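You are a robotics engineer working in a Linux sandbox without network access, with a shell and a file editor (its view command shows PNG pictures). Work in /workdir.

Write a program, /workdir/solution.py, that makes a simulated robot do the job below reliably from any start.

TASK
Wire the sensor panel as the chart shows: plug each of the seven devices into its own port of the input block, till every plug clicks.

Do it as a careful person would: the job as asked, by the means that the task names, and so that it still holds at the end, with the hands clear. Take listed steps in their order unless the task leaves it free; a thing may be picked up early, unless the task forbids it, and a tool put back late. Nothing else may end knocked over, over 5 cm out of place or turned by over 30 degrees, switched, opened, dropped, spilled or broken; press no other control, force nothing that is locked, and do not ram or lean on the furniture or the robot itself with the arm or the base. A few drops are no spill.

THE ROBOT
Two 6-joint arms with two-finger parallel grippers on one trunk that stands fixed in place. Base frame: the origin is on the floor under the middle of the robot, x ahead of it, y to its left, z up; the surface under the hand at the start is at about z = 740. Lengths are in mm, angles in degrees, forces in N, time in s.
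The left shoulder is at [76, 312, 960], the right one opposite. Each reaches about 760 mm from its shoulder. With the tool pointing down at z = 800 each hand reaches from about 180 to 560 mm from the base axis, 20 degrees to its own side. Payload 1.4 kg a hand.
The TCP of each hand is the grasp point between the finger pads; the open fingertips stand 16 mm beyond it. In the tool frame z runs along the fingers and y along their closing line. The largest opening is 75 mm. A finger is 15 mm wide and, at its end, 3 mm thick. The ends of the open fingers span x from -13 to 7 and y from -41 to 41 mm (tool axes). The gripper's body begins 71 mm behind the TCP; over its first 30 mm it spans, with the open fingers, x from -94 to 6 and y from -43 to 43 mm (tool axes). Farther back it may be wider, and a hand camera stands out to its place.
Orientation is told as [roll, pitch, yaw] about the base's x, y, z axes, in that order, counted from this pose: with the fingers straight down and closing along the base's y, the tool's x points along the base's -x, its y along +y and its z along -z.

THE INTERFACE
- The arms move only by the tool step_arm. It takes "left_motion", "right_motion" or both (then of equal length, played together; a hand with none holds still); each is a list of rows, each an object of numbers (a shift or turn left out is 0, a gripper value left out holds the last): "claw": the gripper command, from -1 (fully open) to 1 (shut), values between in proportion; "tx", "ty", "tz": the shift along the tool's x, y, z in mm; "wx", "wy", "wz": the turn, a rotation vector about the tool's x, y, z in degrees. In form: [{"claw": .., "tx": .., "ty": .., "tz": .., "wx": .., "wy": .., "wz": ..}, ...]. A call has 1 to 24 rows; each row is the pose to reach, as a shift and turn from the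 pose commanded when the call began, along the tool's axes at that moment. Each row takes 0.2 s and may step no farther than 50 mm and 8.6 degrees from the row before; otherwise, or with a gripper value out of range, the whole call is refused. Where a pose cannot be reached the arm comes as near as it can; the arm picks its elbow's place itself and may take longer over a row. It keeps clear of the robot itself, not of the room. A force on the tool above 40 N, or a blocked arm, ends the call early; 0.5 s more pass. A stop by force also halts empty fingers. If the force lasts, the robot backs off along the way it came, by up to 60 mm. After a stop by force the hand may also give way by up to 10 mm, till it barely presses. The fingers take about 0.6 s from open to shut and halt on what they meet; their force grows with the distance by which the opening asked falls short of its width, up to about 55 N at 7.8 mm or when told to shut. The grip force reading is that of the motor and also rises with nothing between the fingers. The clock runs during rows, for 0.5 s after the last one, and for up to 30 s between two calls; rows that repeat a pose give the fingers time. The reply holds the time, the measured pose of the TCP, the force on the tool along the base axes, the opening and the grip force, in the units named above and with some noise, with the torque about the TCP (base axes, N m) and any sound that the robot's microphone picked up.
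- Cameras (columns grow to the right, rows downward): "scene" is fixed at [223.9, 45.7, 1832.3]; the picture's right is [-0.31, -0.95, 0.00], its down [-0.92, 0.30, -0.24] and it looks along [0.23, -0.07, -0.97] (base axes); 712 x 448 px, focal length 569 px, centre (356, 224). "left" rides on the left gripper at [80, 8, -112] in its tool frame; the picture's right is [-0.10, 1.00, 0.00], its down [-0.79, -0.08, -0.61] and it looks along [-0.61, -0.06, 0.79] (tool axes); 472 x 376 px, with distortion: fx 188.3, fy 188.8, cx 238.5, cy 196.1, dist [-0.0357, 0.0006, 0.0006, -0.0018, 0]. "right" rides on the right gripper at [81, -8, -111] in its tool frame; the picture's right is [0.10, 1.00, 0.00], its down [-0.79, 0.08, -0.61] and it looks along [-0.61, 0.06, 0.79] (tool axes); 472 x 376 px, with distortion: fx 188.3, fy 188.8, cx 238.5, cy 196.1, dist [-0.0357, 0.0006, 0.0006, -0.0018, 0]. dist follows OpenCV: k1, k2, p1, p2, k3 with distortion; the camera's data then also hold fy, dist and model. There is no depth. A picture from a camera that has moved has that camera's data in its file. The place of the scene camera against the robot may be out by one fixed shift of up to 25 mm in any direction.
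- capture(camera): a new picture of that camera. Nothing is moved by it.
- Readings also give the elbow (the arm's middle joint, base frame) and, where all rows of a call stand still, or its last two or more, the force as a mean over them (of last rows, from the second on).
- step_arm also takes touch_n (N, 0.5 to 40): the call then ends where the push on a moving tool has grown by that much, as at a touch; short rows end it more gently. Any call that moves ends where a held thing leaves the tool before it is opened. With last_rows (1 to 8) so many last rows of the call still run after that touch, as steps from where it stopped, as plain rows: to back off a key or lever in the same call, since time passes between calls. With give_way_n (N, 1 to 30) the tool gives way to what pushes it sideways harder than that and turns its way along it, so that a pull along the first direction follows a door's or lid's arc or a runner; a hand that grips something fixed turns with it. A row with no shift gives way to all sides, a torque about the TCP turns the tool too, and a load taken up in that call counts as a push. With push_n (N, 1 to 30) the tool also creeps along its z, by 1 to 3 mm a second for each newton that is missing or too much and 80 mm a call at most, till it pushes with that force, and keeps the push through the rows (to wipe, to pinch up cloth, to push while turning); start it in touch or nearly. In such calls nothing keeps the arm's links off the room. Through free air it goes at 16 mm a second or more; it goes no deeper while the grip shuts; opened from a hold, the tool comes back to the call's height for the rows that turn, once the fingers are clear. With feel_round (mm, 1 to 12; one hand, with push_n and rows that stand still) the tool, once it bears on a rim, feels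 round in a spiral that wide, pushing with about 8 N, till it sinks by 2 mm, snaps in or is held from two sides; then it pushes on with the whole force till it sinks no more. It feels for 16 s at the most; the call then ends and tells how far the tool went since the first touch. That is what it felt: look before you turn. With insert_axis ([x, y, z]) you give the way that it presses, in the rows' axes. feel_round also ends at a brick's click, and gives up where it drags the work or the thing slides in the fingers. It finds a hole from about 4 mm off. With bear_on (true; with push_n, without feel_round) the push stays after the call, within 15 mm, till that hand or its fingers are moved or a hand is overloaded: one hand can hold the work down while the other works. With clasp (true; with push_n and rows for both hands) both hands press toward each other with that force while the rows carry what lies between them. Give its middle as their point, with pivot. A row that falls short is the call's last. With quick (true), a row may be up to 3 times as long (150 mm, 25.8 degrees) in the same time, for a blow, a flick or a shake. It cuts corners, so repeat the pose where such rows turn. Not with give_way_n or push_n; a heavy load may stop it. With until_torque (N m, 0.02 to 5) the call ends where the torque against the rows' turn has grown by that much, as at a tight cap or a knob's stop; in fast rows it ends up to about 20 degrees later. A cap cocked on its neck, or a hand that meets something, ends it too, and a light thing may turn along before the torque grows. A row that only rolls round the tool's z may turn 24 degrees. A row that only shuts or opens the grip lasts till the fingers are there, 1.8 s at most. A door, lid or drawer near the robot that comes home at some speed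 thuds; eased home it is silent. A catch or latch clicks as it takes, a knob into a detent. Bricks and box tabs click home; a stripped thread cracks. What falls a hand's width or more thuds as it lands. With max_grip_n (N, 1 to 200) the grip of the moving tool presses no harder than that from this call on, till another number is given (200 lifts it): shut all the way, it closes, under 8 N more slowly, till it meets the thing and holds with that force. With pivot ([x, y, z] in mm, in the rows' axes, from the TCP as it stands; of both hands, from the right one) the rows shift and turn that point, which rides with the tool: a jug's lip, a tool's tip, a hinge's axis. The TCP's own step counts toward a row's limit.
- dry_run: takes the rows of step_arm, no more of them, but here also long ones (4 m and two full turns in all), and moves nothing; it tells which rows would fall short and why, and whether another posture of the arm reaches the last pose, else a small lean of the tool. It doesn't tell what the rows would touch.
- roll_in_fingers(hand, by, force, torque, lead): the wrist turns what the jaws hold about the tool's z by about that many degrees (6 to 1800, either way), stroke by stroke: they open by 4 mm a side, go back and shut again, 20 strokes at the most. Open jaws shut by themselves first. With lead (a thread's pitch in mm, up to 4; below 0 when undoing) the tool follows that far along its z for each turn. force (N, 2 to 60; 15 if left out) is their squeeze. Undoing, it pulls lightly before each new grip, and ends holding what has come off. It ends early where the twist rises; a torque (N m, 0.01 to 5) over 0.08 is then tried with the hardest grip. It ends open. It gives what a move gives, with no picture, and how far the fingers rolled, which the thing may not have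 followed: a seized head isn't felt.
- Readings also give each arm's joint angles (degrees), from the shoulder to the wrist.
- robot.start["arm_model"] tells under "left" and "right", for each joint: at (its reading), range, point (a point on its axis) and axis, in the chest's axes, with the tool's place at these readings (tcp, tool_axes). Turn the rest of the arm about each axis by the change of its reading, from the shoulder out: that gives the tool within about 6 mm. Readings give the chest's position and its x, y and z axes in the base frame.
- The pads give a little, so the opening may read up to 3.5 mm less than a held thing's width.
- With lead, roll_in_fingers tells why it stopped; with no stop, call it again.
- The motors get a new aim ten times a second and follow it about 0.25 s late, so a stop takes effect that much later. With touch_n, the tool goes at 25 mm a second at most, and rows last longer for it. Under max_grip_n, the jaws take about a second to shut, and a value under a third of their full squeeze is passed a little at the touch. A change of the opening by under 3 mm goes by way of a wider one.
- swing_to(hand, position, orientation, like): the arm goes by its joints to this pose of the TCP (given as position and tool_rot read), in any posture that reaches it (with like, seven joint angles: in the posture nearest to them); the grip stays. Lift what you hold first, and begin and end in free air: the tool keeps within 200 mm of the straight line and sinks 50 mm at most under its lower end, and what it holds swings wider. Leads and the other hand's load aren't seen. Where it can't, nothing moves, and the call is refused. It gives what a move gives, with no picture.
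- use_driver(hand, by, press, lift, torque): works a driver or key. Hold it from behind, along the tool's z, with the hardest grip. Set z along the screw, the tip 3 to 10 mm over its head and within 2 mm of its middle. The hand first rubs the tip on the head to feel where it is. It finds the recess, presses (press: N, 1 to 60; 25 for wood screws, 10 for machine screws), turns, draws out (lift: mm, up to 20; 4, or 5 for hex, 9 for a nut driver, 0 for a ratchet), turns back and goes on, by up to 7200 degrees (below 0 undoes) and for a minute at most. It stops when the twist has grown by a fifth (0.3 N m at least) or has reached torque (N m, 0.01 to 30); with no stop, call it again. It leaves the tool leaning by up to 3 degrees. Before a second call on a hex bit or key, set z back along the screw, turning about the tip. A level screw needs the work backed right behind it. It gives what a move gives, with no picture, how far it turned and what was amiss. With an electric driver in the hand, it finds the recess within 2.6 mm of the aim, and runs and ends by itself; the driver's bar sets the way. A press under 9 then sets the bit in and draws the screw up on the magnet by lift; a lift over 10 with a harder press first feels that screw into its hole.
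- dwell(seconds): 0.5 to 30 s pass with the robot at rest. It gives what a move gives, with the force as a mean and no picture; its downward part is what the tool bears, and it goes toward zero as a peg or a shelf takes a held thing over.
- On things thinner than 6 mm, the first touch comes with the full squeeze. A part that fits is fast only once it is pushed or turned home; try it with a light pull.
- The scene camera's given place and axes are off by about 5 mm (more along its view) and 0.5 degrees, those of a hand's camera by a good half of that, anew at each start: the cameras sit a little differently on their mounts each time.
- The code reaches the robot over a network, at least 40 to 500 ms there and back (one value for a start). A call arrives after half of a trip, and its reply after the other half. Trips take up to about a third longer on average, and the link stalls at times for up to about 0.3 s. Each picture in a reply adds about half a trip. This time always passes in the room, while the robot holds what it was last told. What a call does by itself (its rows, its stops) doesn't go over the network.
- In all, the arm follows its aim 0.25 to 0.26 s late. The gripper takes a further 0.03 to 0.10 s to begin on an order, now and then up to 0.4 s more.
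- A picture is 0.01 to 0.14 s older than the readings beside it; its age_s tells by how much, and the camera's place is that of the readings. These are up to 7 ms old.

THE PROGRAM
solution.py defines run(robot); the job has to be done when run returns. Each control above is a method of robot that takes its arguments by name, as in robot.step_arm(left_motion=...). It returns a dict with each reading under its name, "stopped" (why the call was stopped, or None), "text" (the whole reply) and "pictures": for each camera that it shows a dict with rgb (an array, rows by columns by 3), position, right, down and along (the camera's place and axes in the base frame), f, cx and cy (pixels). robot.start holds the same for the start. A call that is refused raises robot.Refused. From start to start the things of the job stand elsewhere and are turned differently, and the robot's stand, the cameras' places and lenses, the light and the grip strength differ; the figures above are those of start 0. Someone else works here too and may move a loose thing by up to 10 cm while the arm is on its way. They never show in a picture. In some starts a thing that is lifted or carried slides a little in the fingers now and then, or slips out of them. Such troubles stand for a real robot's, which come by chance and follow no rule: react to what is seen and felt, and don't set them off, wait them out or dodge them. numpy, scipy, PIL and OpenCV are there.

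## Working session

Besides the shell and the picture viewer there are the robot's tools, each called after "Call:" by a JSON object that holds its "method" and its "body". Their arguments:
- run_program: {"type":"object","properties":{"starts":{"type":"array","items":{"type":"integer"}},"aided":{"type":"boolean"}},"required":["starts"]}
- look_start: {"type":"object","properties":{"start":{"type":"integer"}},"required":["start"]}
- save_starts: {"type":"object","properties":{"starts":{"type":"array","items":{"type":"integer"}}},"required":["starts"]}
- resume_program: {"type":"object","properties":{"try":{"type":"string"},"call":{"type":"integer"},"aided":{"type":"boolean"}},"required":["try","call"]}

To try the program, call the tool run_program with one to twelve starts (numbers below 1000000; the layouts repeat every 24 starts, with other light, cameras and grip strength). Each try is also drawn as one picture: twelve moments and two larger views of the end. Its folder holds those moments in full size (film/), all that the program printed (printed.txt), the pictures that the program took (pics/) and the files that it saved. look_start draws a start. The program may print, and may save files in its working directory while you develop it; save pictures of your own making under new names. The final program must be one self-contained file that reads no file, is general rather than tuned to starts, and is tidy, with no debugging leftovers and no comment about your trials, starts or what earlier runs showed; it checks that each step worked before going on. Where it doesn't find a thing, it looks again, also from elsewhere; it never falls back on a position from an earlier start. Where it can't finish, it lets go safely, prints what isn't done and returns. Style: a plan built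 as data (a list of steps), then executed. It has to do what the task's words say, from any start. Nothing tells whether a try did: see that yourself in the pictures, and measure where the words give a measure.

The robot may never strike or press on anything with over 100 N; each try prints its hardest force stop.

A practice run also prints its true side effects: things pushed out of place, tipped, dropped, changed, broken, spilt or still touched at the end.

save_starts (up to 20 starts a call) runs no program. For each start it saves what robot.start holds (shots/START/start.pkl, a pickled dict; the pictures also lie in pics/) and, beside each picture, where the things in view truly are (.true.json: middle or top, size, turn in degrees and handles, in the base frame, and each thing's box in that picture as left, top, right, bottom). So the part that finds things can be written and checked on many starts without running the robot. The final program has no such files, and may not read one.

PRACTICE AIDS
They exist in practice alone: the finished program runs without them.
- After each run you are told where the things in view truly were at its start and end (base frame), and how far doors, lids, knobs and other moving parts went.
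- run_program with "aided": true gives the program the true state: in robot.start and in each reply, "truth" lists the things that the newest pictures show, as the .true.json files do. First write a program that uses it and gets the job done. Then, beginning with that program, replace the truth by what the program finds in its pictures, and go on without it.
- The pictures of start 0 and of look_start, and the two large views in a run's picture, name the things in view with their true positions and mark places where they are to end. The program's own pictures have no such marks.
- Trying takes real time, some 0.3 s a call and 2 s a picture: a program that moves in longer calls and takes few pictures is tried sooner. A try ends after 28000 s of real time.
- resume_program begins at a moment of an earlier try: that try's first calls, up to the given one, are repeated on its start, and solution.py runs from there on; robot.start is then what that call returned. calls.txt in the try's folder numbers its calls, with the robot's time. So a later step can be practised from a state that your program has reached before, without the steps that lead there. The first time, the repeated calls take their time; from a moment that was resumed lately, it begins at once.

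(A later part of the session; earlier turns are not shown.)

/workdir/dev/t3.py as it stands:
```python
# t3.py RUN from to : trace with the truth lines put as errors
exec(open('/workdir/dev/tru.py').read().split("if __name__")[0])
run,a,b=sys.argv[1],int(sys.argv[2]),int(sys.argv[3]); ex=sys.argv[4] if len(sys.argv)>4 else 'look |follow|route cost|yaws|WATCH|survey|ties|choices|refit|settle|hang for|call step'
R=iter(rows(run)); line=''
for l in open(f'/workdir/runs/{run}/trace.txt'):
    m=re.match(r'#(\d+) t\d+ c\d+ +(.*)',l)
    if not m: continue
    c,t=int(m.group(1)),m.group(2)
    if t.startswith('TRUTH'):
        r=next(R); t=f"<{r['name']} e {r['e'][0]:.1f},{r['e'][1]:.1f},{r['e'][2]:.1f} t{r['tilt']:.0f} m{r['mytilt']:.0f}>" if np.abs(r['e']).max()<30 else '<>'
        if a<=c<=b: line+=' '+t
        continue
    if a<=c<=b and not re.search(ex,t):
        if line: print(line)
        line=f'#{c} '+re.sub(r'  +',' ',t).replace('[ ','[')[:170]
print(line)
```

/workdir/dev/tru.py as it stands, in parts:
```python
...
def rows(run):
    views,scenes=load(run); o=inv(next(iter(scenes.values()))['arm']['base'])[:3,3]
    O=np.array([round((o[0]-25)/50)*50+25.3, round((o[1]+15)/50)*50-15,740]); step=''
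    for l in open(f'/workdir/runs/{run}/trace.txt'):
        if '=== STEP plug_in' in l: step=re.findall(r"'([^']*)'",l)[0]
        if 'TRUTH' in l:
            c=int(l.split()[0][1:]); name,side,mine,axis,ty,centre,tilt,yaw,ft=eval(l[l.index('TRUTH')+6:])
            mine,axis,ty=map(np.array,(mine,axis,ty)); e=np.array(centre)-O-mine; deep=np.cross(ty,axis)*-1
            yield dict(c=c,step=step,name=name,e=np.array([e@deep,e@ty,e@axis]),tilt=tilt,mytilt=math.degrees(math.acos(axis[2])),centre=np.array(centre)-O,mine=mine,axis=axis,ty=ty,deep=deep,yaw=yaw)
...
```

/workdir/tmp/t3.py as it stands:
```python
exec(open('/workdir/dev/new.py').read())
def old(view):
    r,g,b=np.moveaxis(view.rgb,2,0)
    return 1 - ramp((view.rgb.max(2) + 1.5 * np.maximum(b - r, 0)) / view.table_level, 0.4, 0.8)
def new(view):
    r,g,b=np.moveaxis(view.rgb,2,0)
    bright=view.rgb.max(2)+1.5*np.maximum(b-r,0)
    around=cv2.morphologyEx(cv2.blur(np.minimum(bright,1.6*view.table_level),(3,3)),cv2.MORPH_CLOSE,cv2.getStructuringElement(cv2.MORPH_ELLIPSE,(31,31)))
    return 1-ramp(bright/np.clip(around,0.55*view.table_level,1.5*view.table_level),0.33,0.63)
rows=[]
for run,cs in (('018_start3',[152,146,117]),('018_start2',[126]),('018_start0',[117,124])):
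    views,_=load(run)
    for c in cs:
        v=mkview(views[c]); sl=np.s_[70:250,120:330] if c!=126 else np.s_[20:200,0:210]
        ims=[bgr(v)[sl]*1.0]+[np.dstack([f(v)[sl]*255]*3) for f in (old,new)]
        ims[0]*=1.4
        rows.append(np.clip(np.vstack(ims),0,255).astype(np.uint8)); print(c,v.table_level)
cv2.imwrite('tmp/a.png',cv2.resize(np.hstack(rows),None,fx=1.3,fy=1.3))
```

Call:
{"method": "run_program", "body": {"starts": [5,7,8,11,12,18,20,22], "aided": true}}

```text
start 5: the program ran to its end; ended at 512 s after 271 calls; force stops 1, the hardest at 40 N; side effects: none; picture: runs/028_start5/film.png
truly, at the start (base frame, mm): green lead middle [621.0, 361.0, 743.0]; green plug middle [631.0, 265.0, 748.0], turned -4.0 degrees; green plug middle [590.0, 269.0, 748.0], turned -4.0 degrees; yellow lead middle [476.0, 293.0, 743.0]; yellow plug middle [514.0, 204.0, 748.0], turned 13.0 degrees; yellow plug middle [473.0, 197.0, 748.0], turned 13.0 degrees; yellow lead middle [407.0, 327.0, 743.0]; yellow plug middle [428.0, 233.0, 748.0], turned 2.0 degrees; yellow plug middle [386.0, 233.0, 748.0], turned 2.0 degrees; yellow lead middle [345.0, 191.0, 743.0]; yellow plug middle [352.0, 95.0, 748.0], turned -6.0 degrees; yellow plug middle [310.0, 101.0, 748.0], turned -6.0 degrees; black lead middle [543.0, -357.0, 744.0]; black plug middle [610.0, -290.0, 748.0], turned -31.0 degrees; black plug middle [576.0, -265.0, 748.0], turned -29.0 degrees; yellow lead middle [490.0, -357.0, 745.0]
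truly, at the end (base frame, mm): green lead middle [466.0, 124.0, 798.0]; green plug middle [547.0, 113.0, 792.0], turned 177.0 degrees; green plug middle [361.0, 192.0, 753.0], turned 106.0 degrees; yellow lead middle [471.0, 290.0, 743.0]; yellow plug middle [490.0, 197.0, 748.0], turned 2.0 degrees; yellow plug middle [469.0, 197.0, 748.0], turned 11.0 degrees; yellow lead middle [411.0, 291.0, 743.0]; yellow plug middle [425.0, 197.0, 748.0], turned -3.0 degrees; yellow plug middle [389.0, 197.0, 748.0], turned 1.0 degrees; yellow lead middle [322.0, -9.0, 743.0]; yellow plug middle [329.0, -102.0, 748.0], turned -7.0 degrees; yellow plug middle [307.0, -103.0, 748.0], turned 5.0 degrees; black lead middle [543.0, -357.0, 744.0]; black plug middle [610.0, -290.0, 748.0], turned -31.0 degrees; yellow lead middle [490.0, -357.0, 745.0]; yellow lead middle [324.0, -345.0, 743.0]
call limit

start 7: the program ran to its end; ended at 518 s after 271 calls; force stops 0; side effects: none; picture: runs/028_start7/film.png
truly, at the start (base frame, mm): green lead middle [586.0, 391.0, 743.0]; green plug middle [627.0, 304.0, 748.0], turned 17.0 degrees; green plug middle [587.0, 293.0, 748.0], turned 13.0 degrees; yellow lead middle [518.0, 362.0, 743.0]; yellow plug middle [539.0, 267.0, 748.0], turned 3.0 degrees; yellow plug middle [497.0, 268.0, 748.0], turned 1.0 degrees; yellow lead middle [416.0, 406.0, 743.0]; yellow plug middle [433.0, 311.0, 748.0], turned 0.0 degrees; yellow plug middle [391.0, 313.0, 748.0], turned 0.0 degrees; yellow lead middle [293.0, 322.0, 743.0]; yellow plug middle [323.0, 230.0, 748.0], turned 7.0 degrees; yellow plug middle [281.0, 226.0, 748.0], turned 7.0 degrees; black lead middle [559.0, -253.0, 743.0]; black plug middle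 [628.0, -185.0, 748.0], turned -31.0 degrees; black plug middle [592.0, -163.0, 748.0], turned -31.0 degrees; yellow lead middle [491.0, -334.0, 743.0]
truly, at the end (base frame, mm): green lead middle [507.0, 298.0, 752.0]; green plug middle [552.0, 350.0, 751.0], turned -7.0 degrees; green plug middle [380.0, 229.0, 750.0], turned 78.0 degrees; yellow lead middle [495.0, 339.0, 743.0]; yellow plug middle [537.0, 249.0, 748.0], turned 15.0 degrees; yellow plug middle [498.0, 246.0, 748.0], turned 20.0 degrees; yellow lead middle [411.0, 343.0, 743.0]; yellow plug middle [428.0, 247.0, 748.0], turned 1.0 degrees; yellow plug middle [406.0, 252.0, 748.0], turned 12.0 degrees; yellow lead middle [294.0, 321.0, 743.0]; yellow plug middle [322.0, 228.0, 748.0], turned 7.0 degrees; yellow plug middle [281.0, 226.0, 748.0], turned 7.0 degrees; black lead middle [559.0, -253.0, 743.0]; black plug middle [628.0, -185.0, 748.0], turned -31.0 degrees; black plug middle [592.0, -163.0, 748.0], turned -31.0 degrees; yellow lead middle [491.0, -334.0, 743.0]
call limit

start 8: the program ran to its end; ended at 542 s after 271 calls; force stops 0; side effects: none; picture: runs/028_start8/film.png
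truly, at the start (base frame, mm): green lead middle [623.0, 395.0, 743.0]; green plug middle [638.0, 300.0, 748.0], turned -1.0 degrees; green plug middle [596.0, 303.0, 748.0], turned -1.0 degrees; yellow lead middle [545.0, 370.0, 743.0]; yellow plug middle [541.0, 274.0, 748.0], turned -13.0 degrees; yellow plug middle [500.0, 284.0, 748.0], turned -13.0 degrees; yellow lead middle [306.0, 270.0, 743.0]; yellow plug middle [353.0, 185.0, 748.0], turned 18.0 degrees; yellow plug middle [313.0, 173.0, 748.0], turned 18.0 degrees; yellow lead middle [292.0, 384.0, 743.0]; yellow plug middle [348.0, 304.0, 748.0], turned 24.0 degrees; yellow plug middle [309.0, 289.0, 748.0], turned 21.0 degrees; black lead middle [689.0, -315.0, 743.0]; black plug middle [668.0, -221.0, 748.0], turned 27.0 degrees; black plug middle [630.0, -238.0, 748.0], turned 27.0 degrees; yellow lead middle [491.0, -307.0, 743.0]
truly, at the end (base frame, mm): green lead middle [550.0, 132.0, 809.0]; green plug middle [548.0, 57.0, 792.0], turned 8.0 degrees; green plug middle [547.0, 163.0, 792.0], turned -172.0 degrees; yellow lead middle [522.0, 340.0, 743.0]; yellow lead middle [306.0, 270.0, 743.0]; yellow plug middle [353.0, 185.0, 748.0], turned 18.0 degrees; yellow plug middle [313.0, 173.0, 748.0], turned 18.0 degrees; yellow lead middle [292.0, 384.0, 743.0]; yellow plug middle [348.0, 304.0, 748.0], turned 24.0 degrees; yellow plug middle [309.0, 289.0, 748.0], turned 21.0 degrees; black lead middle [638.0, -305.0, 743.0]; black plug middle [663.0, -196.0, 748.0], turned 0.0 degrees; black plug middle [547.0, -246.0, 748.0], turned 42.0 degrees; yellow lead middle [491.0, -307.0, 743.0]; yellow plug middle [512.0, -213.0, 748.0], turned 2.0 degrees; yellow plug middle [470.0, -213.0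, 748.0], turned 2.0 degrees
call limit

start 11: the program ran to its end; ended at 555 s after 271 calls; force stops 0; side effects: sp plug network a is still touched; picture: runs/028_start11/film.png
truly, at the start (base frame, mm): green lead middle [604.0, 364.0, 743.0]; green plug middle [630.0, 271.0, 748.0], turned 5.0 degrees; green plug middle [588.0, 269.0, 748.0], turned 5.0 degrees; yellow lead middle [525.0, 294.0, 743.0]; yellow plug middle [515.0, 198.0, 748.0], turned -17.0 degrees; yellow plug middle [475.0, 212.0, 748.0], turned -17.0 degrees; yellow lead middle [407.0, 327.0, 743.0]; yellow plug middle [428.0, 233.0, 748.0], turned 2.0 degrees; yellow plug middle [386.0, 233.0, 748.0], turned 2.0 degrees; yellow lead middle [296.0, 271.0, 743.0]; yellow plug middle [339.0, 184.0, 748.0], turned 16.0 degrees; yellow plug middle [298.0, 174.0, 748.0], turned 16.0 degrees; black lead middle [576.0, -399.0, 743.0]; black plug middle [616.0, -312.0, 748.0], turned -10.0 degrees; black plug middle [575.0, -303.0, 748.0], turned -10.0 degrees; yellow lead middle [491.0, -357.0, 743.0]
truly, at the end (base frame, mm): green lead middle [593.0, 47.0, 852.0]; green plug middle [548.0, 6.0, 800.0], turned -122.0 degrees; green plug middle [547.0, 113.0, 792.0], turned 119.0 degrees; yellow lead middle [476.0, 325.0, 743.0]; yellow plug middle [495.0, 228.0, 748.0], turned 1.0 degrees; yellow plug middle [460.0, 234.0, 748.0], turned 8.0 degrees; yellow plug middle [428.0, 233.0, 748.0], turned 2.0 degrees; yellow plug middle [386.0, 233.0, 748.0], turned 2.0 degrees; yellow lead middle [296.0, 271.0, 743.0]; yellow plug middle [339.0, 184.0, 748.0], turned 16.0 degrees; yellow plug middle [298.0, 174.0, 748.0], turned 16.0 degrees; black lead middle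 [576.0, -399.0, 743.0]; black plug middle [616.0, -312.0, 748.0], turned -10.0 degrees; black plug middle [575.0, -303.0, 748.0], turned -10.0 degrees; yellow lead middle [491.0, -357.0, 743.0]; yellow plug middle [512.0, -263.0, 748.0], turned 2.0 degrees
call limit

start 12: the program ran to its end; ended at 633 s after 271 calls; force stops 0; side effects: none; picture: runs/028_start12/film.png
truly, at the start (base frame, mm): green lead middle [583.0, 303.0, 743.0]; green plug middle [599.0, 208.0, 748.0], turned -1.0 degrees; green plug middle [557.0, 210.0, 748.0], turned -1.0 degrees; yellow lead middle [449.0, 359.0, 743.0]; yellow plug middle [515.0, 288.0, 748.0], turned 32.0 degrees; yellow plug middle [479.0, 267.0, 748.0], turned 32.0 degrees; yellow lead middle [366.0, 225.0, 752.0]; yellow plug middle [352.0, 129.0, 748.0], turned -19.0 degrees; yellow plug middle [317.0, 148.0, 748.0], turned -25.0 degrees; yellow lead middle [380.0, 317.0, 743.0]; yellow plug middle [394.0, 221.0, 748.0], turned -2.0 degrees; yellow plug middle [352.0, 224.0, 748.0], turned -2.0 degrees; black lead middle [666.0, -361.0, 743.0]; black plug middle [632.0, -271.0, 748.0], turned 36.0 degrees; black plug middle [597.0, -294.0, 748.0], turned 36.0 degrees; yellow lead middle [482.0, -359.0, 743.0]
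truly, at the end (base frame, mm): green lead middle [593.0, 50.0, 856.0]; green plug middle [547.0, 6.0, 792.0], turned -110.0 degrees; green plug middle [547.0, 112.0, 792.0], turned 162.0 degrees; yellow lead middle [449.0, 359.0, 743.0]; yellow plug middle [515.0, 288.0, 748.0], turned 32.0 degrees; yellow plug middle [478.0, 267.0, 748.0], turned 32.0 degrees; yellow lead middle [335.0, 114.0, 754.0]; yellow plug middle [286.0, 32.0, 748.0], turned -44.0 degrees; yellow plug middle [264.0, 58.0, 748.0], turned -44.0 degrees; yellow lead middle [355.0, 266.0, 743.0]; yellow plug middle [390.0, 197.0, 748.0], turned -5.0 degrees; yellow plug middle [354.0, 156.0, 748.0], turned 10.0 degrees; black lead middle [636.0, -313.0, 743.0]; black plug middle [599.0, -206.0, 748.0], turned 28.0 degrees; black plug middle [542.0, -295.0, 748.0], turned 48.0 degrees; yellow lead middle [493.0, -321.0, 743.0]
call limit

start 18: the program ran to its end; ended at 533 s after 271 calls; force stops 0; side effects: sp plug supply b is still touched; picture: runs/028_start18/film.png
truly, at the start (base frame, mm): green lead middle [522.0, 235.0, 743.0]; green plug middle [560.0, 147.0, 748.0], turned 13.0 degrees; green plug middle [519.0, 139.0, 748.0], turned 13.0 degrees; yellow lead middle [438.0, 237.0, 743.0]; yellow plug middle [470.0, 146.0, 748.0], turned 8.0 degrees; yellow plug middle [428.0, 141.0, 748.0], turned 8.0 degrees; yellow lead middle [361.0, 224.0, 743.0]; yellow plug middle [384.0, 130.0, 748.0], turned 3.0 degrees; yellow plug middle [342.0, 129.0, 748.0], turned 3.0 degrees; yellow lead middle [249.0, 217.0, 743.0]; yellow plug middle [286.0, 128.0, 748.0], turned 12.0 degrees; yellow plug middle [245.0, 121.0, 748.0], turned 12.0 degrees; black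 lead middle [534.0, -437.0, 743.0]; black plug middle [567.0, -346.0, 748.0], turned -6.0 degrees; black plug middle [526.0, -340.0, 748.0], turned -6.0 degrees; yellow lead middle [441.0, -457.0, 743.0]
truly, at the end (base frame, mm): green lead middle [511.0, -17.0, 828.0]; green plug middle [497.0, 12.0, 792.0], turned 177.0 degrees; green plug middle [497.0, -94.0, 792.0], turned 121.0 degrees; yellow lead middle [460.0, 192.0, 743.0]; yellow plug middle [474.0, 97.0, 748.0], turned -4.0 degrees; yellow plug middle [421.0, 101.0, 748.0], turned -10.0 degrees; yellow lead middle [361.0, 224.0, 743.0]; yellow plug middle [384.0, 130.0, 748.0], turned 3.0 degrees; yellow plug middle [342.0, 129.0, 748.0], turned 3.0 degrees; yellow lead middle [249.0, 217.0, 743.0]; yellow plug middle [286.0, 128.0, 748.0], turned 12.0 degrees; yellow plug middle [245.0, 121.0, 748.0], turned 12.0 degrees; black lead middle [555.0, -251.0, 786.0]; black plug middle [538.0, -366.0, 748.0], turned -3.0 degrees; black plug middle [505.0, -242.0, 804.0], turned 49.0 degrees; yellow lead middle [441.0, -457.0, 743.0]
call limit

start 20: the program ran to its end; ended at 553 s after 271 calls; force stops 0; side effects: sp plug network a is still touched; sp lead network is still touched; picture: runs/028_start20/film.png
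truly, at the start (base frame, mm): green lead middle [616.0, 221.0, 743.0]; green plug middle [635.0, 127.0, 748.0], turned 1.0 degrees; green plug middle [593.0, 128.0, 748.0], turned 1.0 degrees; yellow lead middle [516.0, 308.0, 743.0]; yellow plug middle [527.0, 213.0, 748.0], turned -4.0 degrees; yellow plug middle [485.0, 217.0, 748.0], turned -4.0 degrees; yellow lead middle [298.0, 197.0, 743.0]; yellow plug middle [320.0, 103.0, 748.0], turned 3.0 degrees; yellow plug middle [278.0, 103.0, 748.0], turned 3.0 degrees; yellow lead middle [302.0, 322.0, 743.0]; yellow plug middle [351.0, 239.0, 748.0], turned 20.0 degrees; yellow plug middle [311.0, 226.0, 748.0], turned 18.0 degrees; black lead middle [568.0, -424.0, 743.0]; black plug middle [622.0, -344.0, 748.0], turned -19.0 degrees; black plug middle [583.0, -328.0, 748.0], turned -19.0 degrees; yellow lead middle [484.0, -428.0, 743.0]
truly, at the end (base frame, mm): green lead middle [549.0, 31.0, 810.0]; green plug middle [545.0, -43.0, 797.0], turned -37.0 degrees; green plug middle [547.0, 63.0, 792.0], turned -174.0 degrees; yellow lead middle [503.0, 295.0, 743.0]; yellow plug middle [527.0, 213.0, 748.0], turned -4.0 degrees; yellow plug middle [484.0, 190.0, 748.0], turned 0.0 degrees; yellow lead middle [298.0, 197.0, 743.0]; yellow plug middle [320.0, 103.0, 748.0], turned 3.0 degrees; yellow plug middle [278.0, 103.0, 748.0], turned 2.0 degrees; yellow lead middle [302.0, 322.0, 743.0]; yellow plug middle [351.0, 239.0, 748.0], turned 20.0 degrees; yellow plug middle [311.0, 226.0, 748.0], turned 19.0 degrees; black lead middle [568.0, -424.0, 743.0]; black plug middle [622.0, -344.0, 748.0], turned -19.0 degrees; black plug middle [583.0, -328.0, 748.0], turned -19.0 degrees; yellow lead middle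 [484.0, -428.0, 743.0]
call limit

start 22: the program ran to its end; ended at 531 s after 271 calls; force stops 0; side effects: sp plug supply a is still touched; picture: runs/028_start22/film.png
truly, at the start (base frame, mm): green lead middle [565.0, 341.0, 743.0]; green plug middle [609.0, 255.0, 748.0], turned 17.0 degrees; green plug middle [569.0, 244.0, 748.0], turned 17.0 degrees; yellow lead middle [495.0, 325.0, 743.0]; yellow plug middle [516.0, 231.0, 748.0], turned 2.0 degrees; yellow plug middle [474.0, 231.0, 748.0], turned 2.0 degrees; yellow lead middle [339.0, 242.0, 743.0]; yellow plug middle [358.0, 147.0, 748.0], turned 1.0 degrees; yellow plug middle [316.0, 148.0, 748.0], turned 1.0 degrees; yellow lead middle [383.0, 318.0, 744.0]; yellow plug middle [393.0, 223.0, 748.0], turned -5.0 degrees; yellow plug middle [351.0, 227.0, 749.0], turned -9.0 degrees; black lead middle [663.0, -369.0, 743.0]; black plug middle [644.0, -274.0, 748.0], turned 26.0 degrees; black plug middle [606.0, -291.0, 748.0], turned 26.0 degrees; yellow lead middle [481.0, -374.0, 743.0]
truly, at the end (base frame, mm): green lead middle [586.0, 59.0, 835.0]; green plug middle [547.0, 113.0, 792.0], turned -178.0 degrees; green plug middle [546.0, 7.0, 792.0], turned 140.0 degrees; yellow lead middle [482.0, 304.0, 743.0]; yellow plug middle [497.0, 213.0, 748.0], turned -2.0 degrees; yellow plug middle [476.0, 208.0, 748.0], turned 9.0 degrees; yellow lead middle [342.0, 239.0, 743.0]; yellow plug middle [358.0, 143.0, 748.0], turned -1.0 degrees; yellow plug middle [316.0, 148.0, 748.0], turned 1.0 degrees; yellow lead middle [404.0, 297.0, 744.0]; yellow plug middle [390.0, 196.0, 748.0], turned -19.0 degrees; yellow plug middle [348.0, 223.0, 748.0],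 turned -15.0 degrees; black lead middle [612.0, -330.0, 752.0]; black plug middle [624.0, -216.0, 778.0], turned 2.0 degrees; black plug middle [514.0, -291.0, 748.0], turned 42.0 degrees; yellow lead middle [474.0, -340.0, 743.0]
call limit
```

```bash
cd /workdir && sed -i 's/\[:170\]/[:260]/' dev/t3.py && for s in 5 7 8 11 12 18 20 22; do echo == $s; python3 dev/t3.py 028_start$s 24 280 | grep -E "SWEEP|SETBACK|STEP|pulled|stopped|leant" | sed 's/-0\.0/0/g; s/\.0//g; s/<lowered e/</; s/<before.*//; s/=== STEP plug_in//'; done
```

```text
== 5
#24  ['NETWORK', 'NET']
#65 SWEEP 2.5 1 (-6.1,-2.7,4.8) (-4.7,-0.6,1) | -4(-5,-0.8,-1.1) -2(-4.5,-1.2,-4.2) 0(-4.6,-0.4,-5.2) 3(-3.5,-0.4,-5.4) 6(-3,-0.5,-6) 8(-1.3,-0.3,-6.3) back -6(-1.6,-0.7,-4.5) < 3.9,-0.5,1.1 t6 m180> 
#80 SWEEP 2.5 -1 (-1.8,-0.8,-3.9) (-1.5,-1.1,-4.6) | 4(-0.8,-1.3,-5.6) 2(-0.6,-0.8,-5.9) -0(-0.8,-1.4,-5.8) -3(-1.5,0.6,-5) -6(-1.5,-0.4,-4.8) -8(-1.5,-0.7,-4.9) back 4(-0.7,-0.6,-6.1) < 4.1,-0.2,1 t9 m180> 
#91 SWEEP 14 1 (-5.2,-1.7,8.3) (-5,-1.4,1.2) | 7(-3,-0.8,-4.8) back -8(-3.1,-1.3,-3.6) < 5,-0.1,1.3 t5 m180> 
#102 SWEEP 14 -1 (5.3,0.2,4.6) (7.7,1.8,1.8) | -7(-1.5,1.5,2.1) back 4(3.2,3.4,1.3) < 4.7,0.1,0.8 t5 m180>
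#141 SETBACK NETWORK the plug does not go in
#163 SETBACK NETWORK the grip is not fit for a socket
#204 SWEEP 2.5 1 (-4.7,-0.6,4.7) (-5.4,-0.2,-0.3) | -4(-5.5,-0.2,-1.3) -2(-3,-1,-1.3) 0(-1,0,-4.5) 3(-0.2,-0.3,-6.9) 6(-0.5,0.6,-7.8) 8(0.8,0.4,-8.7) back -4(0.5,0.2,-6.4) < 0.1,-0.2,-0.9 t1 m180> 
#219 SWEEP 2.5 -1 (6.8,0.1,6) (7.2,1.2,-0.3) | 4(6.3,1.5,-0.5) 2(5,1.8,-0.6) -0(3.4,1.4,-0.5) -3(0,0,-1.8) -6(-0.4,0.6,-1.8) -8(-1.6,-0.5,-1.3) back 3(-0.7,0.1,-6.3) < 0.1,-0.7,-1.4 t0 m180> 
#229 SWEEP 14 1 (-6.4,-0.2,4.8) (-5.7,0.1,-0.2) | 7(-0.4,-0.3,-6.5) back -5(-0.8,-0.9,-4.1) < 0.3,-0.7,-0.8 t2 m180> 
#241 SWEEP 14 -1 (6.1,0.5,4.5) (7.6,1.4,-0.4) | -7(-0.6,-0.2,-0.9) back 4(-0.1,0.2,-6.9) < -1,-0.6,-1.1 t1 m180>
#262 pulled, rise 0.5
#265  ['NET', 'NETWORK']
== 7
#24  ['NETWORK', 'NET']
#65 SWEEP 2.5 1 (-7.1,-1,6.2) (-7.4,-1.9,-2.2) | -4(-2.1,0.6,-1.9) -2(-1.2,-0.9,-1.1) 0(0.4,0,-2.2) 3(3.2,1,-2.4) 6(4.7,1.7,-2.4) 8(6.6,1.8,-2.8) back 2(5.7,1,-2) < 6.7,-0.3,-0.3 t1 m180> 
#79 SWEEP 2.5 -1 (8.3,0.6,7.7) (5.9,0.8,-2.5) | 4(5.8,0.9,-2) 2(5.4,1,-2) -0(4.9,1.9,-1.9) -3(1.9,0.9,-1.5) -6(-1.1,-0.3,-1.6) -8(-2.7,-0.3,-1.4) back 2(2,0.2,-2.2) < 6.2,-0.1,-1 t2 m180> 
#91 SWEEP 14 1 (-8,-0.7,5.9) (-6.4,-0.7,-1.9) | 7(-2,0.3,-7.9) back -7(-3.3,0.7,-6.9) < 5.7,-1.4,-0.6 t6 m180> 
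#103 SWEEP 14 -1 (6.1,0.6,3.1) (5.6,0.2,-2.6) | -7(1,0.2,-0.9) back 6(5.5,0.8,-2.4) < 6.1,-0.6,-0.2 t4 m180>
#126 SETBACK NETWORK the plug does not go in
#170 SWEEP 2.5 1 (-8.4,0,6) (-7.5,0.3,-0.2) | -4(-6.3,0.9,-0.5) -2(-3.8,0.4,-4.3) 0(-3.5,0.5,-6.3) 3(-2.9,0.8,-6.7) 6(-1.8,0.9,-7.1) 8(-0.9,0.6,-7.5) back -6(-2.4,0.9,-6) < 4.4,-0.4,0.3 t5 m180> 
#185 SWEEP 2.5 -1 (7.5,0.9,6.4) (7.4,0.9,-2.3) | 4(6.8,1.6,-1.4) 2(5.9,1,-1.2) -0(4.9,1.7,-1.4) -3(3.1,0.5,-1.2) -6(-1.8,0.2,-2.3) -8(-2.1,0.4,-2.2) back 3(-0.9,0.9,-5.7) < 4.1,-1.3,0.4 t6 m180> 
#197 SWEEP 14 1 (-7.1,-2.1,5) (-7.9,-2.3,-0.2) | 7(-1.1,0.9,-5.6) back -6(-2.7,1,-4.9) < 5.6,-1,0.3 t5 m180> 
#207 SWEEP 14 -1 (5.6,0.7,7.9) (6.5,1.3,-1.2) | -7(-2.2,1.5,-1.7) back 3(-1.2,1.3,-6.2) < 4.6,-0.2,0.2 t6 m180>
#259 SETBACK NETWORK the plug does not go in
== 8
#24  ['NETWORK', 'NET']
#64 SWEEP 2.5 1 (-6.2,-1.4,6.5) (-7,-1.6,-1.3) | -4(-5.5,-2.1,-1.7) -2(-3.6,0,-5.8) 0(-2.9,-0.9,-7.3) 3(-2.6,-1.1,-7.8) 6(-1.7,-0.2,-8.5) 8(-1.1,-0.5,-9.7) back -6(-1.4,-0.3,-7.5) < 2.5,-0.5,-0.4 t3 m180> 
#79 SWEEP 2.5 -1 (5.5,0.9,4) (6,-1.2,-1.7) | 4(4.9,-0.1,-1.6) 2(4.7,0,-1.8) -0(3.5,-0.9,-2.4) -3(2.8,-1.3,-2.6) -6(0.3,-1.5,-2.6) -8(-1.5,-0.2,-3.1) back 3(0.2,-0.6,-7.8) < 2.4,0.4,0 t4 m180> 
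#91 SWEEP 14 1 (-6.6,-1.5,5.1) (-5.9,-0.5,0.3) | 7(-0.9,0,-6.4) back -6(-2,0.1,-5.8) < 2.8,-0.5,0 t3 m180> 
#103 SWEEP 14 -1 (7,0.6,5.7) (6.7,0.7,-1.8) | -7(0.3,-0.6,-1.3) back 5(-0.3,-0.1,-7.2) < 2.2,0,-0.4 t5 m180>
#118 pulled, rise 1.3
#121  ['NET', 'NETWORK']
#157 SWEEP 2.5 1 (-8.1,1.7,5.1) (-6.1,0.6,0) | -4(-5.5,0.5,-0.9) -2(-2.1,0.2,-4.1) 0(-1.9,0.6,-6.2) 3(-1.3,0.2,-7.1) 6(1,1,-8.1) 8(2.3,0.4,-8.6) back -3(1.3,0.4,-6.8) < 0.2,-0.3,-0.5 t8 m177> 
#173 SWEEP 2.5 -1 (4.9,-2.5,3.5) (6.6,-1.2,-1.7) | 4(5.4,-1.3,-1.6) 2(4.6,-1.6,-1.7) -0(3.7,-1.4,-2) -3(2.2,-1.1,-2.6) -6(0.4,-1.4,-2.2) -8(-1.8,-0.7,-2.6) back 3(0.8,1.4,-8) < 0.4,-1,0.2 t7 m177> 
#185 SWEEP 14 1 (-9,0.7,1.4) (-7.6,0.8,-0.9) | 7(-0.8,1.3,-6.7) back -6(-1.6,0.7,-3) < 1.4,-0.4,-0.7 t2 m180> 
#195 SWEEP 14 -1 (6,1,5.6) (6.4,0.7,-0.8) | -7(-3.1,1.2,-1.8) back 2(-2.8,0.9,-7.2) < 2.1,-0.7,-0.4 t1 m177>
#228 pulled, rise 1.8
#231  ['SUPPLY', '24 V']
#251 SETBACK SUPPLY the grip is not fit for a socket
== 11
#24  ['NETWORK', 'NET']
#65 SWEEP 2.5 1 (-6,-0.4,7.6) (-5.9,0,-0.3) | -4(-4.4,0.9,-3.2) -2(-4,0.5,-5.8) 0(-3.5,0.8,-6.7) 3(-2,0.8,-7.3) 6(-0.1,1,-7.6) 8(0.5,0.8,-8) back -5(-1.3,2.6,-6.9) < 3.8,-1.2,-0.9 t6 m180> 
#81 SWEEP 2.5 -1 (6.2,1.3,2.1) (4.8,-0.6,-1.7) | 4(5.2,1.3,-2.3) 2(5.7,-0.2,-1.9) -0(4.5,1.3,-1.9) -3(3.7,0.4,-1.6) -6(0.5,0.2,-1.8) -8(-2.3,1.6,-2.7) back 3(-0.5,0.3,-6.9) < 2.7,-0.4,-1.2 t5 m180> 
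#93 SWEEP 14 1 (-7.8,-1.3,3.5) (-7.2,-1.5,-1.2) | 7(-0.6,0.1,-5.8) back -6(-1.6,0.4,-4.8) < 3.9,-1.5,-0.7 t4 m180> 
#104 SWEEP 14 -1 (8.1,0.4,7.4) (6.2,0.6,-2.2) | -7(-1.5,1.1,-2.7) back 4(-0.2,0,-6.7) < 2.5,-0.3,-1.8 t6 m180>
#124 SETBACK NETWORK the plug does not go in
#168 SWEEP 2.5 1 (-7.9,0.7,5.1) (-6,-0.3,-0.2) | -4(-4.2,0.7,0) -2(0,-0.8,-0.4) 0(2.1,0.9,-3.1) 3(2.4,-0.4,-5.5) 6(2.9,0.6,-6.3) 8(4,-0.5,-6.8) back -1(2.9,0.8,-5.9) < 0.1,-1.6,0.2 t4 m180> 
#182 SWEEP 2.5 -1 (6.7,-0.4,4.5) (7.1,0.6,-1.7) | 4(7.3,-0.6,-1.2) 2(6.6,1.3,-1.4) -0(5.6,-0.2,-1) -3(1.6,2.1,-2.3) -6(1.6,0.1,-2.1) -8(1.2,1.6,-1.7) back 6(2.7,0.1,-6.7) < -1.8,-0.4,-0.1 t5 m180> 
#192 SWEEP 14 1 (-8.5,-0.4,3.8) (-6.5,-1.7,-0.4) | 7(3.5,0.9,-4.9) back -2(2.5,2.1,-4.5) < -0.3,-1,-0.3 t3 m180> 
#202 SWEEP 14 -1 (5.4,0.6,6.7) (7.3,1,-0.5) | -7(1.3,1.9,-1) back 6(2.9,-0.2,-6.2) < -1.3,-0.4,-0.6 t5 m180>
#217 pulled, rise 0.8
#220  ['NET', 'NETWORK']
#256 SWEEP 2.5 1 (-8.4,-0.5,3.5) (-7,1.6,-0.2) | -4(-6.3,-1.3,-0.1) -2(-4.5,0.2,-1.2) 0(-3.3,-0.1,-1.5) 3(1.6,-0.4,-1.2) 6(2.5,-0.6,-1.2) 8(3.2,1.4,-5.8) back -2(2.6,0.2,-5.3) < -0.9,0,0.5 t4 m180> 
== 12
#24  ['NETWORK', 'NET']
#64 SWEEP 2.5 1 (-7.2,0.7,6) (-6.3,-0.3,0.5) | -4(-6.3,-0.3,-1) -2(-5.1,1,-1.3) 0(-2.5,-0.3,-4.1) 3(-2.9,0.4,-6.3) 6(-2.5,0.4,-7.3) 8(-1.8,0.3,-8.1) back -7(-2.6,0.7,-6.9) < 2.7,-1.2,0 t1 m180> 
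#81 SWEEP 2.5 -1 (5.8,2.3,6.5) (6.4,2.6,-1.1) | 4(6.2,3.3,-0.9) 2(6.4,2.2,-1.1) -0(5.3,2.2,-1) -3(4.8,2,-1) -6(2.4,1.4,-1.1) -8(-3.5,-0.5,-2.1) back 1(-2.7,-0.2,-6.2) < 2.3,-1,-0.2 t3 m180> 
#92 SWEEP 14 1 (-7.4,-0.2,3.8) (-5.8,-1.1,0.1) | 7(-2.2,0.5,-5.9) back -7(-2.9,0.7,-6.2) < 2.8,-1,-0.3 t2 m180> 
#104 SWEEP 14 -1 (7.1,1.6,6.4) (6.7,1.9,-1.1) | -7(0.1,0.8,-0.9) back 5(2,1.4,-1.8) < 2.4,-0.2,-0.5 t2 m180>
#131 pulled, rise 0.6
#134  ['NET', 'NETWORK']
#169 SWEEP 2.5 1 (-7.8,2.4,3.1) (-6.4,1.4,-0.7) | -4(-6.6,1.5,-2.1) -2(-1.8,-0.1,-5.1) 0(-1.7,1.1,-7.1) 3(-1.6,-0.5,-7.9) 6(-1.4,0.8,-8.6) 8(-0.7,0.9,-9.5) back -6(-0.7,0.5,-8.6) < 0.2,-0.9,-0.8 t1 m177> 
#185 SWEEP 2.5 -1 (7.5,-2.8,6.1) (6.7,0.4,-1.1) | 4(6.2,-1.2,-1.3) 2(6.3,0.5,-1.8) -0(5.5,-0.6,-1.6) -3(3.7,-0.1,-1.4) -6(-0.5,-0.6,-2.8) -8(-0.8,-1.4,-2.9) back 4(0,0.3,-6.9) < -0.4,-0.6,-0.1 t2 m180> 
#196 SWEEP 14 1 (-8.7,0.4,3.6) (-6.4,1.5,-0.9) | 7(-0.3,0.5,-7.4) back -5(-0.4,0.1,-7) < -0.1,-1,-0.3 t0 m177> 
#207 SWEEP 14 -1 (6.5,-0.4,6.7) (7.1,-1.4,-0.9) | -7(0.1,-0.2,-2.4) back 5(0.5,0,-7) < -0.7,-1.4,-0.2 t3 m180>
#221 pulled, rise 0.8
#224  ['SUPPLY', '24 V']
#244 SETBACK SUPPLY the grip is not fit for a socket
#267 SETBACK SUPPLY the grip is not fit for a socket
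== 18
#61 SWEEP 2.5 1 (-6,0.8,8) (-5.8,0.8,-0.4) | -4(-3.3,-0.2,-3.3) -2(-3.1,1.4,-5.5) 0(-3.1,0.1,-6.6) 3(-3,0.8,-7.3) 6(-2.4,0.1,-8.6) 8(0.4,0.1,-9.4) back -5(0.1,-0.6,-6.9) < 1.5,1.8,0.5 t6 m180> 
#77 SWEEP 2.5 -1 (0.5,1.2,-6.8) (0,1.1,-7.8) | 4(-0.2,0.8,-9) 2(0.1,0.8,-8.8) -0(1,0,-7) -3(0.7,2,-6.9) -6(0.2,0.4,-6.5) -8(0.1,2,-5.9) back 5(1.2,0.7,-7.4) < 2.3,-0.2,0.6 t6 m180> 
#88 SWEEP 14 1 (-6.8,0.2,8.2) (-6.1,1.2,-0.3) | 7(1,1.3,-4.7) back -4(0.8,2.2,-3.2) < 3.3,0.3,0.4 t5 m180> 
#99 SWEEP 14 -1 (7.3,0.7,8.5) (6.2,0.1,-1.4) | -7(-2.1,1.7,-1.6) back 3(-1.2,0.1,-6.9) < 4.2,-0.1,0.4 t2 m180>
#122 pulled, rise 1.2
#125  ['NET', 'NETWORK']
#160 SWEEP 2.5 1 (-8.2,1.8,3.2) (-6.5,1,-0.6) | -4(-6.2,0.8,-2) -2(-1.5,1.7,-4.8) 0(-1.4,1.1,-6.9) 3(-1.5,0.5,-7.7) 6(-1.4,0.7,-9.1) 8(0.9,0.5,-9.2) back -4(0.7,0.9,-7.6) < -0.6,-0.5,-0.4 t5 m176> 
#175 SWEEP 2.5 -1 (7.3,-0.9,5.9) (5.2,-0.2,-1.9) | 4(4.7,-2.3,-1.2) 2(4.6,-1.1,-2.1) -0(2.8,-1,-2.2) -3(-0.3,0.3,-3.8) -6(-0.1,0.5,-3.5) -8(-0.6,0.1,-2.7) back 4(0.4,0.7,-7.7) < -0.8,-0.2,-0.7 t5 m174> 
#186 SWEEP 14 1 (-7.4,1.9,3) (-6.3,1.2,-0.6) | 7(0.3,0.6,-6.2) back -5(0.1,0.9,-4.7) < -1.3,-0.6,-0.9 t4 m175> 
#198 SWEEP 14 -1 (7.3,-1.7,8.1) (6.3,-1.4,-2) | -7(0,0.5,-3.1) back 5(0.2,-0.2,-8.4) < 0,-0.6,-1.2 t6 m174>
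#219 pulled, rise 1.9
#222  ['SUPPLY', '24 V']
#264 SWEEP 2.5 1 (-7.7,1.5,4.8) (-7.5,0.9,-1.3) | -4(-5.6,1,-1.3) -2(-4.7,-0.4,-1.3) 0(-1.2,-0.1,-1.6) 3(1.3,-0.3,-4) 6(1.4,-0.4,-6.3) 8(1.5,-0.8,-8) back -3(0.8,-1.1,-5.4) < 0.7,0.5,-0.5 t1 m180> 
== 20
#24  ['NETWORK', 'NET']
#61 SWEEP 2.5 1 (-6.5,0.5,8.3) (-4.9,-0.1,0.7) | -4(-4.2,-0.5,1.1) -2(-1,-0.7,-1.3) 0(-1,0.1,-2.7) 3(-0.7,-0.9,-4.9) 6(0.7,0.1,-6.2) 8(2,-0.9,-6.5) back -3(0.8,0.2,-6.2) < 2.2,0,0.8 t5 m180> 
#77 SWEEP 2.5 -1 (1.4,-1,-5.4) (1.2,-0.9,-5.6) | 4(0.5,1.4,-7.3) 2(0.6,-0.4,-6.9) -0(0.3,0.6,-7) -3(0.1,-0.5,-6.4) -6(-0.4,0.8,-6) -8(-0.6,-0.3,-5.6) back 4(0.9,-0.8,-6.3) < 1.8,1,0.1 t4 m180> 
#88 SWEEP 14 1 (-6.2,-1,8.5) (-5.2,-0.3,0.9) | 7(0.5,-0.3,-4.6) back -4(-0.3,-0.3,-3.8) < 2.2,-0.4,0.7 t3 m180> 
#98 SWEEP 14 -1 (8.6,0.5,4.7) (9,1,-0.2) | -7(-3,1.1,-0.8) back 2(-1.9,0,-5.6) < 3.6,-0.3,0.7 t1 m180>
#131 pulled, rise 1.2
#134  ['NET', 'NETWORK']
#154 SETBACK NET a finger stands on something
#177 SETBACK NET the grip is not fit for a socket
#218 SWEEP 2.5 1 (-6.4,0.6,7) (-6.5,1.2,1) | -4(-4,-0.5,0) -2(-1.4,1.4,-0.6) 0(1,-1.5,-1) 3(4.7,1.1,-3) 6(5.1,-0.3,-2.6) 8(5.4,0.8,-4.5) back 0(4.6,0.3,-3) < -1.5,-0.3,-0.1 t9 m176> 
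#233 SWEEP 2.5 -1 (4.9,-0.2,3.6) (6.1,-1,-0.5) | 4(4.7,-0.8,-1.1) 2(3.9,-0.3,-1.2) -0(3.6,-0.1,-1.2) -3(2.9,0.4,-0.9) -6(2.1,0.3,-0.8) -8(0.1,0.2,-0.7) back 5(2.1,0.3,-6.1) < -2.7,0,0 t6 m174> 
#245 SWEEP 14 1 (-8.7,1.9,3.4) (-4.9,0.6,1.2) | 7(-0.1,0.3,-5.6) back -5(-2.1,0.3,-4.8) < 0.4,-0.6,1.1 t1 m176> 
#257 SWEEP 14 -1 (6.6,-0.7,6.6) (7.2,-1.7,0.6) | -7(-1.5,0.8,-1.3) back 4(-0.5,0.3,-6.1) < -0.9,-0.4,-0.1 t3 m174>
== 22
#24  ['NETWORK', 'NET']
#62 SWEEP 2.5 1 (-7.9,0.3,6.7) (-7.1,-0.2,-0.6) | -4(-7.2,1.3,-2.3) -2(-3.6,-0.3,-5.3) 0(-3.6,0.3,-7.5) 3(-2.8,0.2,-8.9) 6(-0.4,0.3,-9.3) 8(1.4,0.6,-9.8) back -4(0.6,0.4,-8.6) < 1.6,0.5,-1.3 t7 m180> 
#79 SWEEP 2.5 -1 (0.4,1.1,-7.1) (0.5,-1,-8.4) | 4(-0.2,0.3,-9.8) 2(0.1,-1.1,-9.8) -0(-0.1,1.3,-9.2) -3(0.2,-1,-8.8) -6(-0.4,0.3,-8.5) -8(-1,0.3,-7.9) back 4(-0.1,-0.4,-9.6) < 2.5,0.1,-0.4 t4 m180> 
#90 SWEEP 14 1 (-4.6,-1.5,9.4) (-7,-1,-1.7) | 7(-0.2,0.6,-7.4) back -5(-0.6,1.3,-5.7) < 2.6,-0.2,-1.2 t3 m180> 
#102 SWEEP 14 -1 (7.1,2.6,4.7) (5.7,0.9,-2.2) | -7(-4.3,1.2,-2.8) back 1(-4,-0.1,-8.1) < 3.6,-0.4,-0.3 t2 m180>
#135 pulled, rise 1
#138  ['NET', 'NETWORK']
#176 SWEEP 2.5 1 (-8.1,2.1,3.4) (-7.6,0.9,-2.2) | -4(-4.4,-0.8,-3.4) -2(-3.2,0.6,-4) 0(-0.4,0.1,-7.8) 3(-0.4,1.2,-9.4) 6(0.1,0.9,-10.1) 8(1.3,1.1,-10.6) back -4(0.8,-0.1,-9.5) < -0.1,0,-1.6 t2 m180> 
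#191 SWEEP 2.5 -1 (6.9,0.1,4.2) (6.9,-1.6,-1.5) | 4(5.6,-0.1,-3.1) 2(4.8,-2.3,-3.6) -0(3.4,-0.7,-3.7) -3(2.1,-1.9,-3.5) -6(-0.7,-0.5,-3.8) -8(-2.4,-1,-3.4) back 3(2,1.5,-6.2) < -0.3,-1,-1.5 t2 m180> 
#202 SWEEP 14 1 (-7.8,2.1,3.1) (-7.6,0.8,-0.6) | 7(1.3,1.5,-7.2) back -4(1.2,0.7,-6.2) < -0.7,-0.8,-2 t1 m180> 
#212 SWEEP 14 -1 (5.3,-0.3,4.7) (7.7,1.6,-0.3) | -7(-2.9,1.5,-3.4) back 2(-2.3,2,-8.4) < 0.2,-0.3,-2.3 t3 m180>
#225 pulled, rise 1.7
#228  ['SUPPLY', '24 V']
#249 SETBACK SUPPLY the grip is not fit for a socket
```

```bash
cd /workdir && python3 dev/t3.py 028_start5 103 145 | cut -c1-150;  python3 dev/t3.py 028_start7 104 128| cut -c1-150; python3 dev/t3.py 028_start7 208 260| cut -c1-150; python3 dev/t3.py 028_start11 105 126| cut -c1-150; grep -n "stopped\|leant" runs/028_start*/trace.txt | cut -c1-250
```

```text
 <lowered e 4.7,0.1,0.8 t5 m180>
#108 before yaw -50.0 give 0.0 target [0. 0.] drift [0. 0.] tip [-0.2 0.2 4.3] <before e 4.8,0.8,1.7 t6 m180>
#110 touched tip [2.7 2.4 1.6]
#112 lowered tip [3.6 3.7 1.2] axis [0.02 0.02 -1. ] <lowered e 4.9,0.1,0.7 t4 m180>
#117 before yaw -50.0 give 0.0 target [0. 0.] drift [2.6 2.4] tip [-4. -3.4 4.9] <before e 5.4,0.5,1.3 t6 m180>
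#119 touched tip [1.8 0.5 1.6]
#121 lowered tip [3.8 2.3 1.1] axis [0.03 0.02 -1. ] <lowered e 5.1,0.2,0.7 t4 m177>
#127 before yaw -50.0 give 0.0 target [-0.5 0. ] drift [4.3 4.2] tip [-4. -3.9 6.2] <before e 4.7,0.3,1.6 t6 m180>
#129 touched tip [-2.7 -2.3 1.4]
#131 lowered tip [-2.2 -0.1 -3.4] axis [0.02 0.02 -1. ] <lowered e 4.6,-0.1,1.1 t5 m180>
#131 lean 62 surprise -4
#132 pressed 18.0 0 F [-11.9, 3.5, 19.5] tip [-1.3 0.2 -4. ] False <pressed e 4.8,-0.1,-0.8 t7 m177>
#134 pressed 24.0 0 F [-12.4, 4.1, 22.4] tip [-1. -1.2 -6.3] False <pressed e 4.3,1.3,-2.1 t10 m177>
#136 pressed 24.0 5 F [-7.3, 2.4, 20.3] tip [0.7 -1.1 -6.7] False <pressed e 5.0,-0.2,-1.3 t7 m172>
#138 pressed 24.0 -5 F [-10.9, 6.2, 17.9] tip [-1. -1. -9.] False <pressed e 5.1,1.0,-3.0 t14 m180>
#141 SETBACK NETWORK the plug does not go in
#141 place [82. 295. 8.] -75 4.2
#144 call swing_to left F [-0.3, 0.5, 0.4] gap 32.5 {'hand': 'left'} []
 <lowered e 6.1,-0.6,-0.2 t4 m180>
#111 before yaw -35.0 give 0.0 target [0. 0.] drift [0. 0.] tip [-1.4 -1.6 4.4] <before e 6.1,-2.2,-1.2 t5 m180>
#113 touched tip [1.2 -0.1 -1.2]
#115 lowered tip [2.2 -0.3 -2.3] axis [0.01 0.01 -1. ] <lowered e 6.8,-1.9,-2.8 t4 m180>
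#115 lean 60 surprise 3
#116 pressed 18.0 0 F [-3.8, 0.9, 15.9] tip [2.6 -2.8 -5.1] False <pressed e 8.5,-1.1,-6.7 t6 m177>
#118 pressed 24.0 0 F [-3.1, 1.1, 17.5] tip [3. -3.1 -6.8] False <pressed e 9.8,-1.1,-8.2 t6 m177>
#120 pressed 24.0 5 F [-0.7, -0.6, 15.6] tip [4.3 -4. -6.2] False <pressed e 9.7,-0.2,-7.1 t2 m172>
#122 pressed 24.0 -5 F [-0.6, 1.4, 1.3] tip [13.2 -9.3 -3.6] False <pressed e 4.2,-0.6,-4.4 t18 m180>
#125 call swing_to left F [0.9, 0.6, 0.3] gap 14.1 {'hand': 'left'} []
#126 SETBACK NETWORK the plug does not go in
#126 place [114. 295. 8.] -75 5.2
 <lowered e 4.6,-0.2,0.2 t6 m180>
#215 before yaw -30.0 give 0.0 target [0. 0.] drift [0. 0.] tip [-1.2 0.5 5.1] <before e 4.9,-1.7,0.5 t6 m180>
#217 touched tip [-1.1 -0.1 -1. ]
#219 lowered tip [-1.1 -0.2 -0.2] axis [0. -0. -1.] <lowered e 5.3,0.4,0.2 t6 m180>
#226 before yaw -30.0 give 0.0 target [1.5 0. ] drift [0.13 -0.48] tip [-1.3 -1.2 4.1] <before e 4.9,-2.3,-0.5 t7 m180>
#228 touched tip [0.5 -0.3 -1.1]
#230 lowered tip [2. -1. 0.5] axis [0.01 0. -1. ] <lowered e 5.6,-0.3,-0.0 t6 m180>
#235 before yaw -30.0 give 0.0 target [-3. 0.] drift [2.3 -0. ] tip [-5.8 0.2 3.9] <before e 4.5,-0.7,-0.7 t7 m180>
#237 touched tip [-4.5 0.7 0.6]
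#239 lowered tip [-3.9 -1.4 -1. ] axis [0.01 -0. -1. ] <lowered e 4.5,0.4,-0.5 t6 m180>
#245 before yaw -30.0 give 0.0 target [1. 0.5] drift [2. -1.1] tip [-0.4 1.7 6.9] <before e 4.6,-1.6,-0.7 t7 m180>
#247 touched tip [-2.4 -0.4 -2.6]
#249 lowered tip [-2.2 0.9 -4.8] axis [-0.01 -0.01 -1. ] <lowered e 5.3,-1.4,-1.4 t7 m180>
#249 lean 58 surprise -3
#250 pressed 18.0 0 F [-5.7, 3.0, 17.5] tip [-1.8 -1.4 -7.3] False <pressed e 3.9,2.0,-5.6 t6 m177>
#252 pressed 24.0 0 F [-7.4, 2.1, 19.0] tip [-3. -1.6 -11.3] False <pressed e 4.9,2.6,-6.6 t6 m177>
#254 pressed 24.0 5 F [-0.2, 0.3, 15.4] tip [-1.8 -0.6 -11.8] False <pressed e 5.3,1.1,-5.8 t2 m173>
#256 pressed 24.0 -5 F [-12.0, 6.1, 21.8] tip [-3.7 -0.6 -12.5] False <pressed e 4.7,1.9,-7.1 t9 m177>
#259 SETBACK NETWORK the plug does not go in
#259 place [82. 328. 8.] -75 5.1
 <lowered e 2.5,-0.3,-1.8 t6 m180>
#111 before yaw -30.0 give 0.0 target [0. 0.] drift [0. 0.] tip [0.7 -0.3 6.8] <before e 1.8,-0.5,-1.8 t5 m180>
#113 touched tip [-1.1 2.1 -3. ]
#115 lowered tip [-1.4 -0.4 -5.6] axis [0. 0. -1.] <lowered e 3.5,0.5,-2.2 t5 m180>
#115 lean 58 surprise -2
#116 pressed 18.0 0 F [-7.9, 3.6, 17.7] tip [0.9 -0.2 -6.3] False <pressed e 3.5,-0.4,-5.4 t7 m177>
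#118 pressed 24.0 0 F [-8.4, 3.3, 20.2] tip [1.4 -0.3 -7.9] False <pressed e 3.3,-0.5,-6.0 t9 m177>
#120 pressed 24.0 5 F [-2.2, 0.7, 1.5] tip [5.9 -0.8 -4.5] False <pressed e -0.2,-1.9,-2.1 t5 m171>
#123 call swing_to left F [-1.0, 0.3, 1.2] gap 14.3 {'hand': 'left'} []
#124 SETBACK NETWORK the plug does not go in
#124 place [-14. 328. 8.] -75 5.2
runs/028_start11/trace.txt:165:#120 t243 c45   call step_arm left F [-2.2, 0.7, 1.5] gap 14.3  ['stopped in row 10 (left hand): the arm was blocked; the commanded pose is now the measured one']
runs/028_start5/trace.txt:204:#142 t255 c41   call step_arm left F [-4.3, 1.5, 1.6] gap 14.6  ['stopped in row 4 (left hand): the force on the tool passed its limit at 40 N (the readings are from after the stop); the commanded pose is now the mea']
runs/028_start7/trace.txt:168:#122 t232 c31   call step_arm left F [-0.6, 1.4, 1.3] gap 14.1  ['stopped in row 10 (left hand): the arm was blocked; the commanded pose is now the measured one']
```

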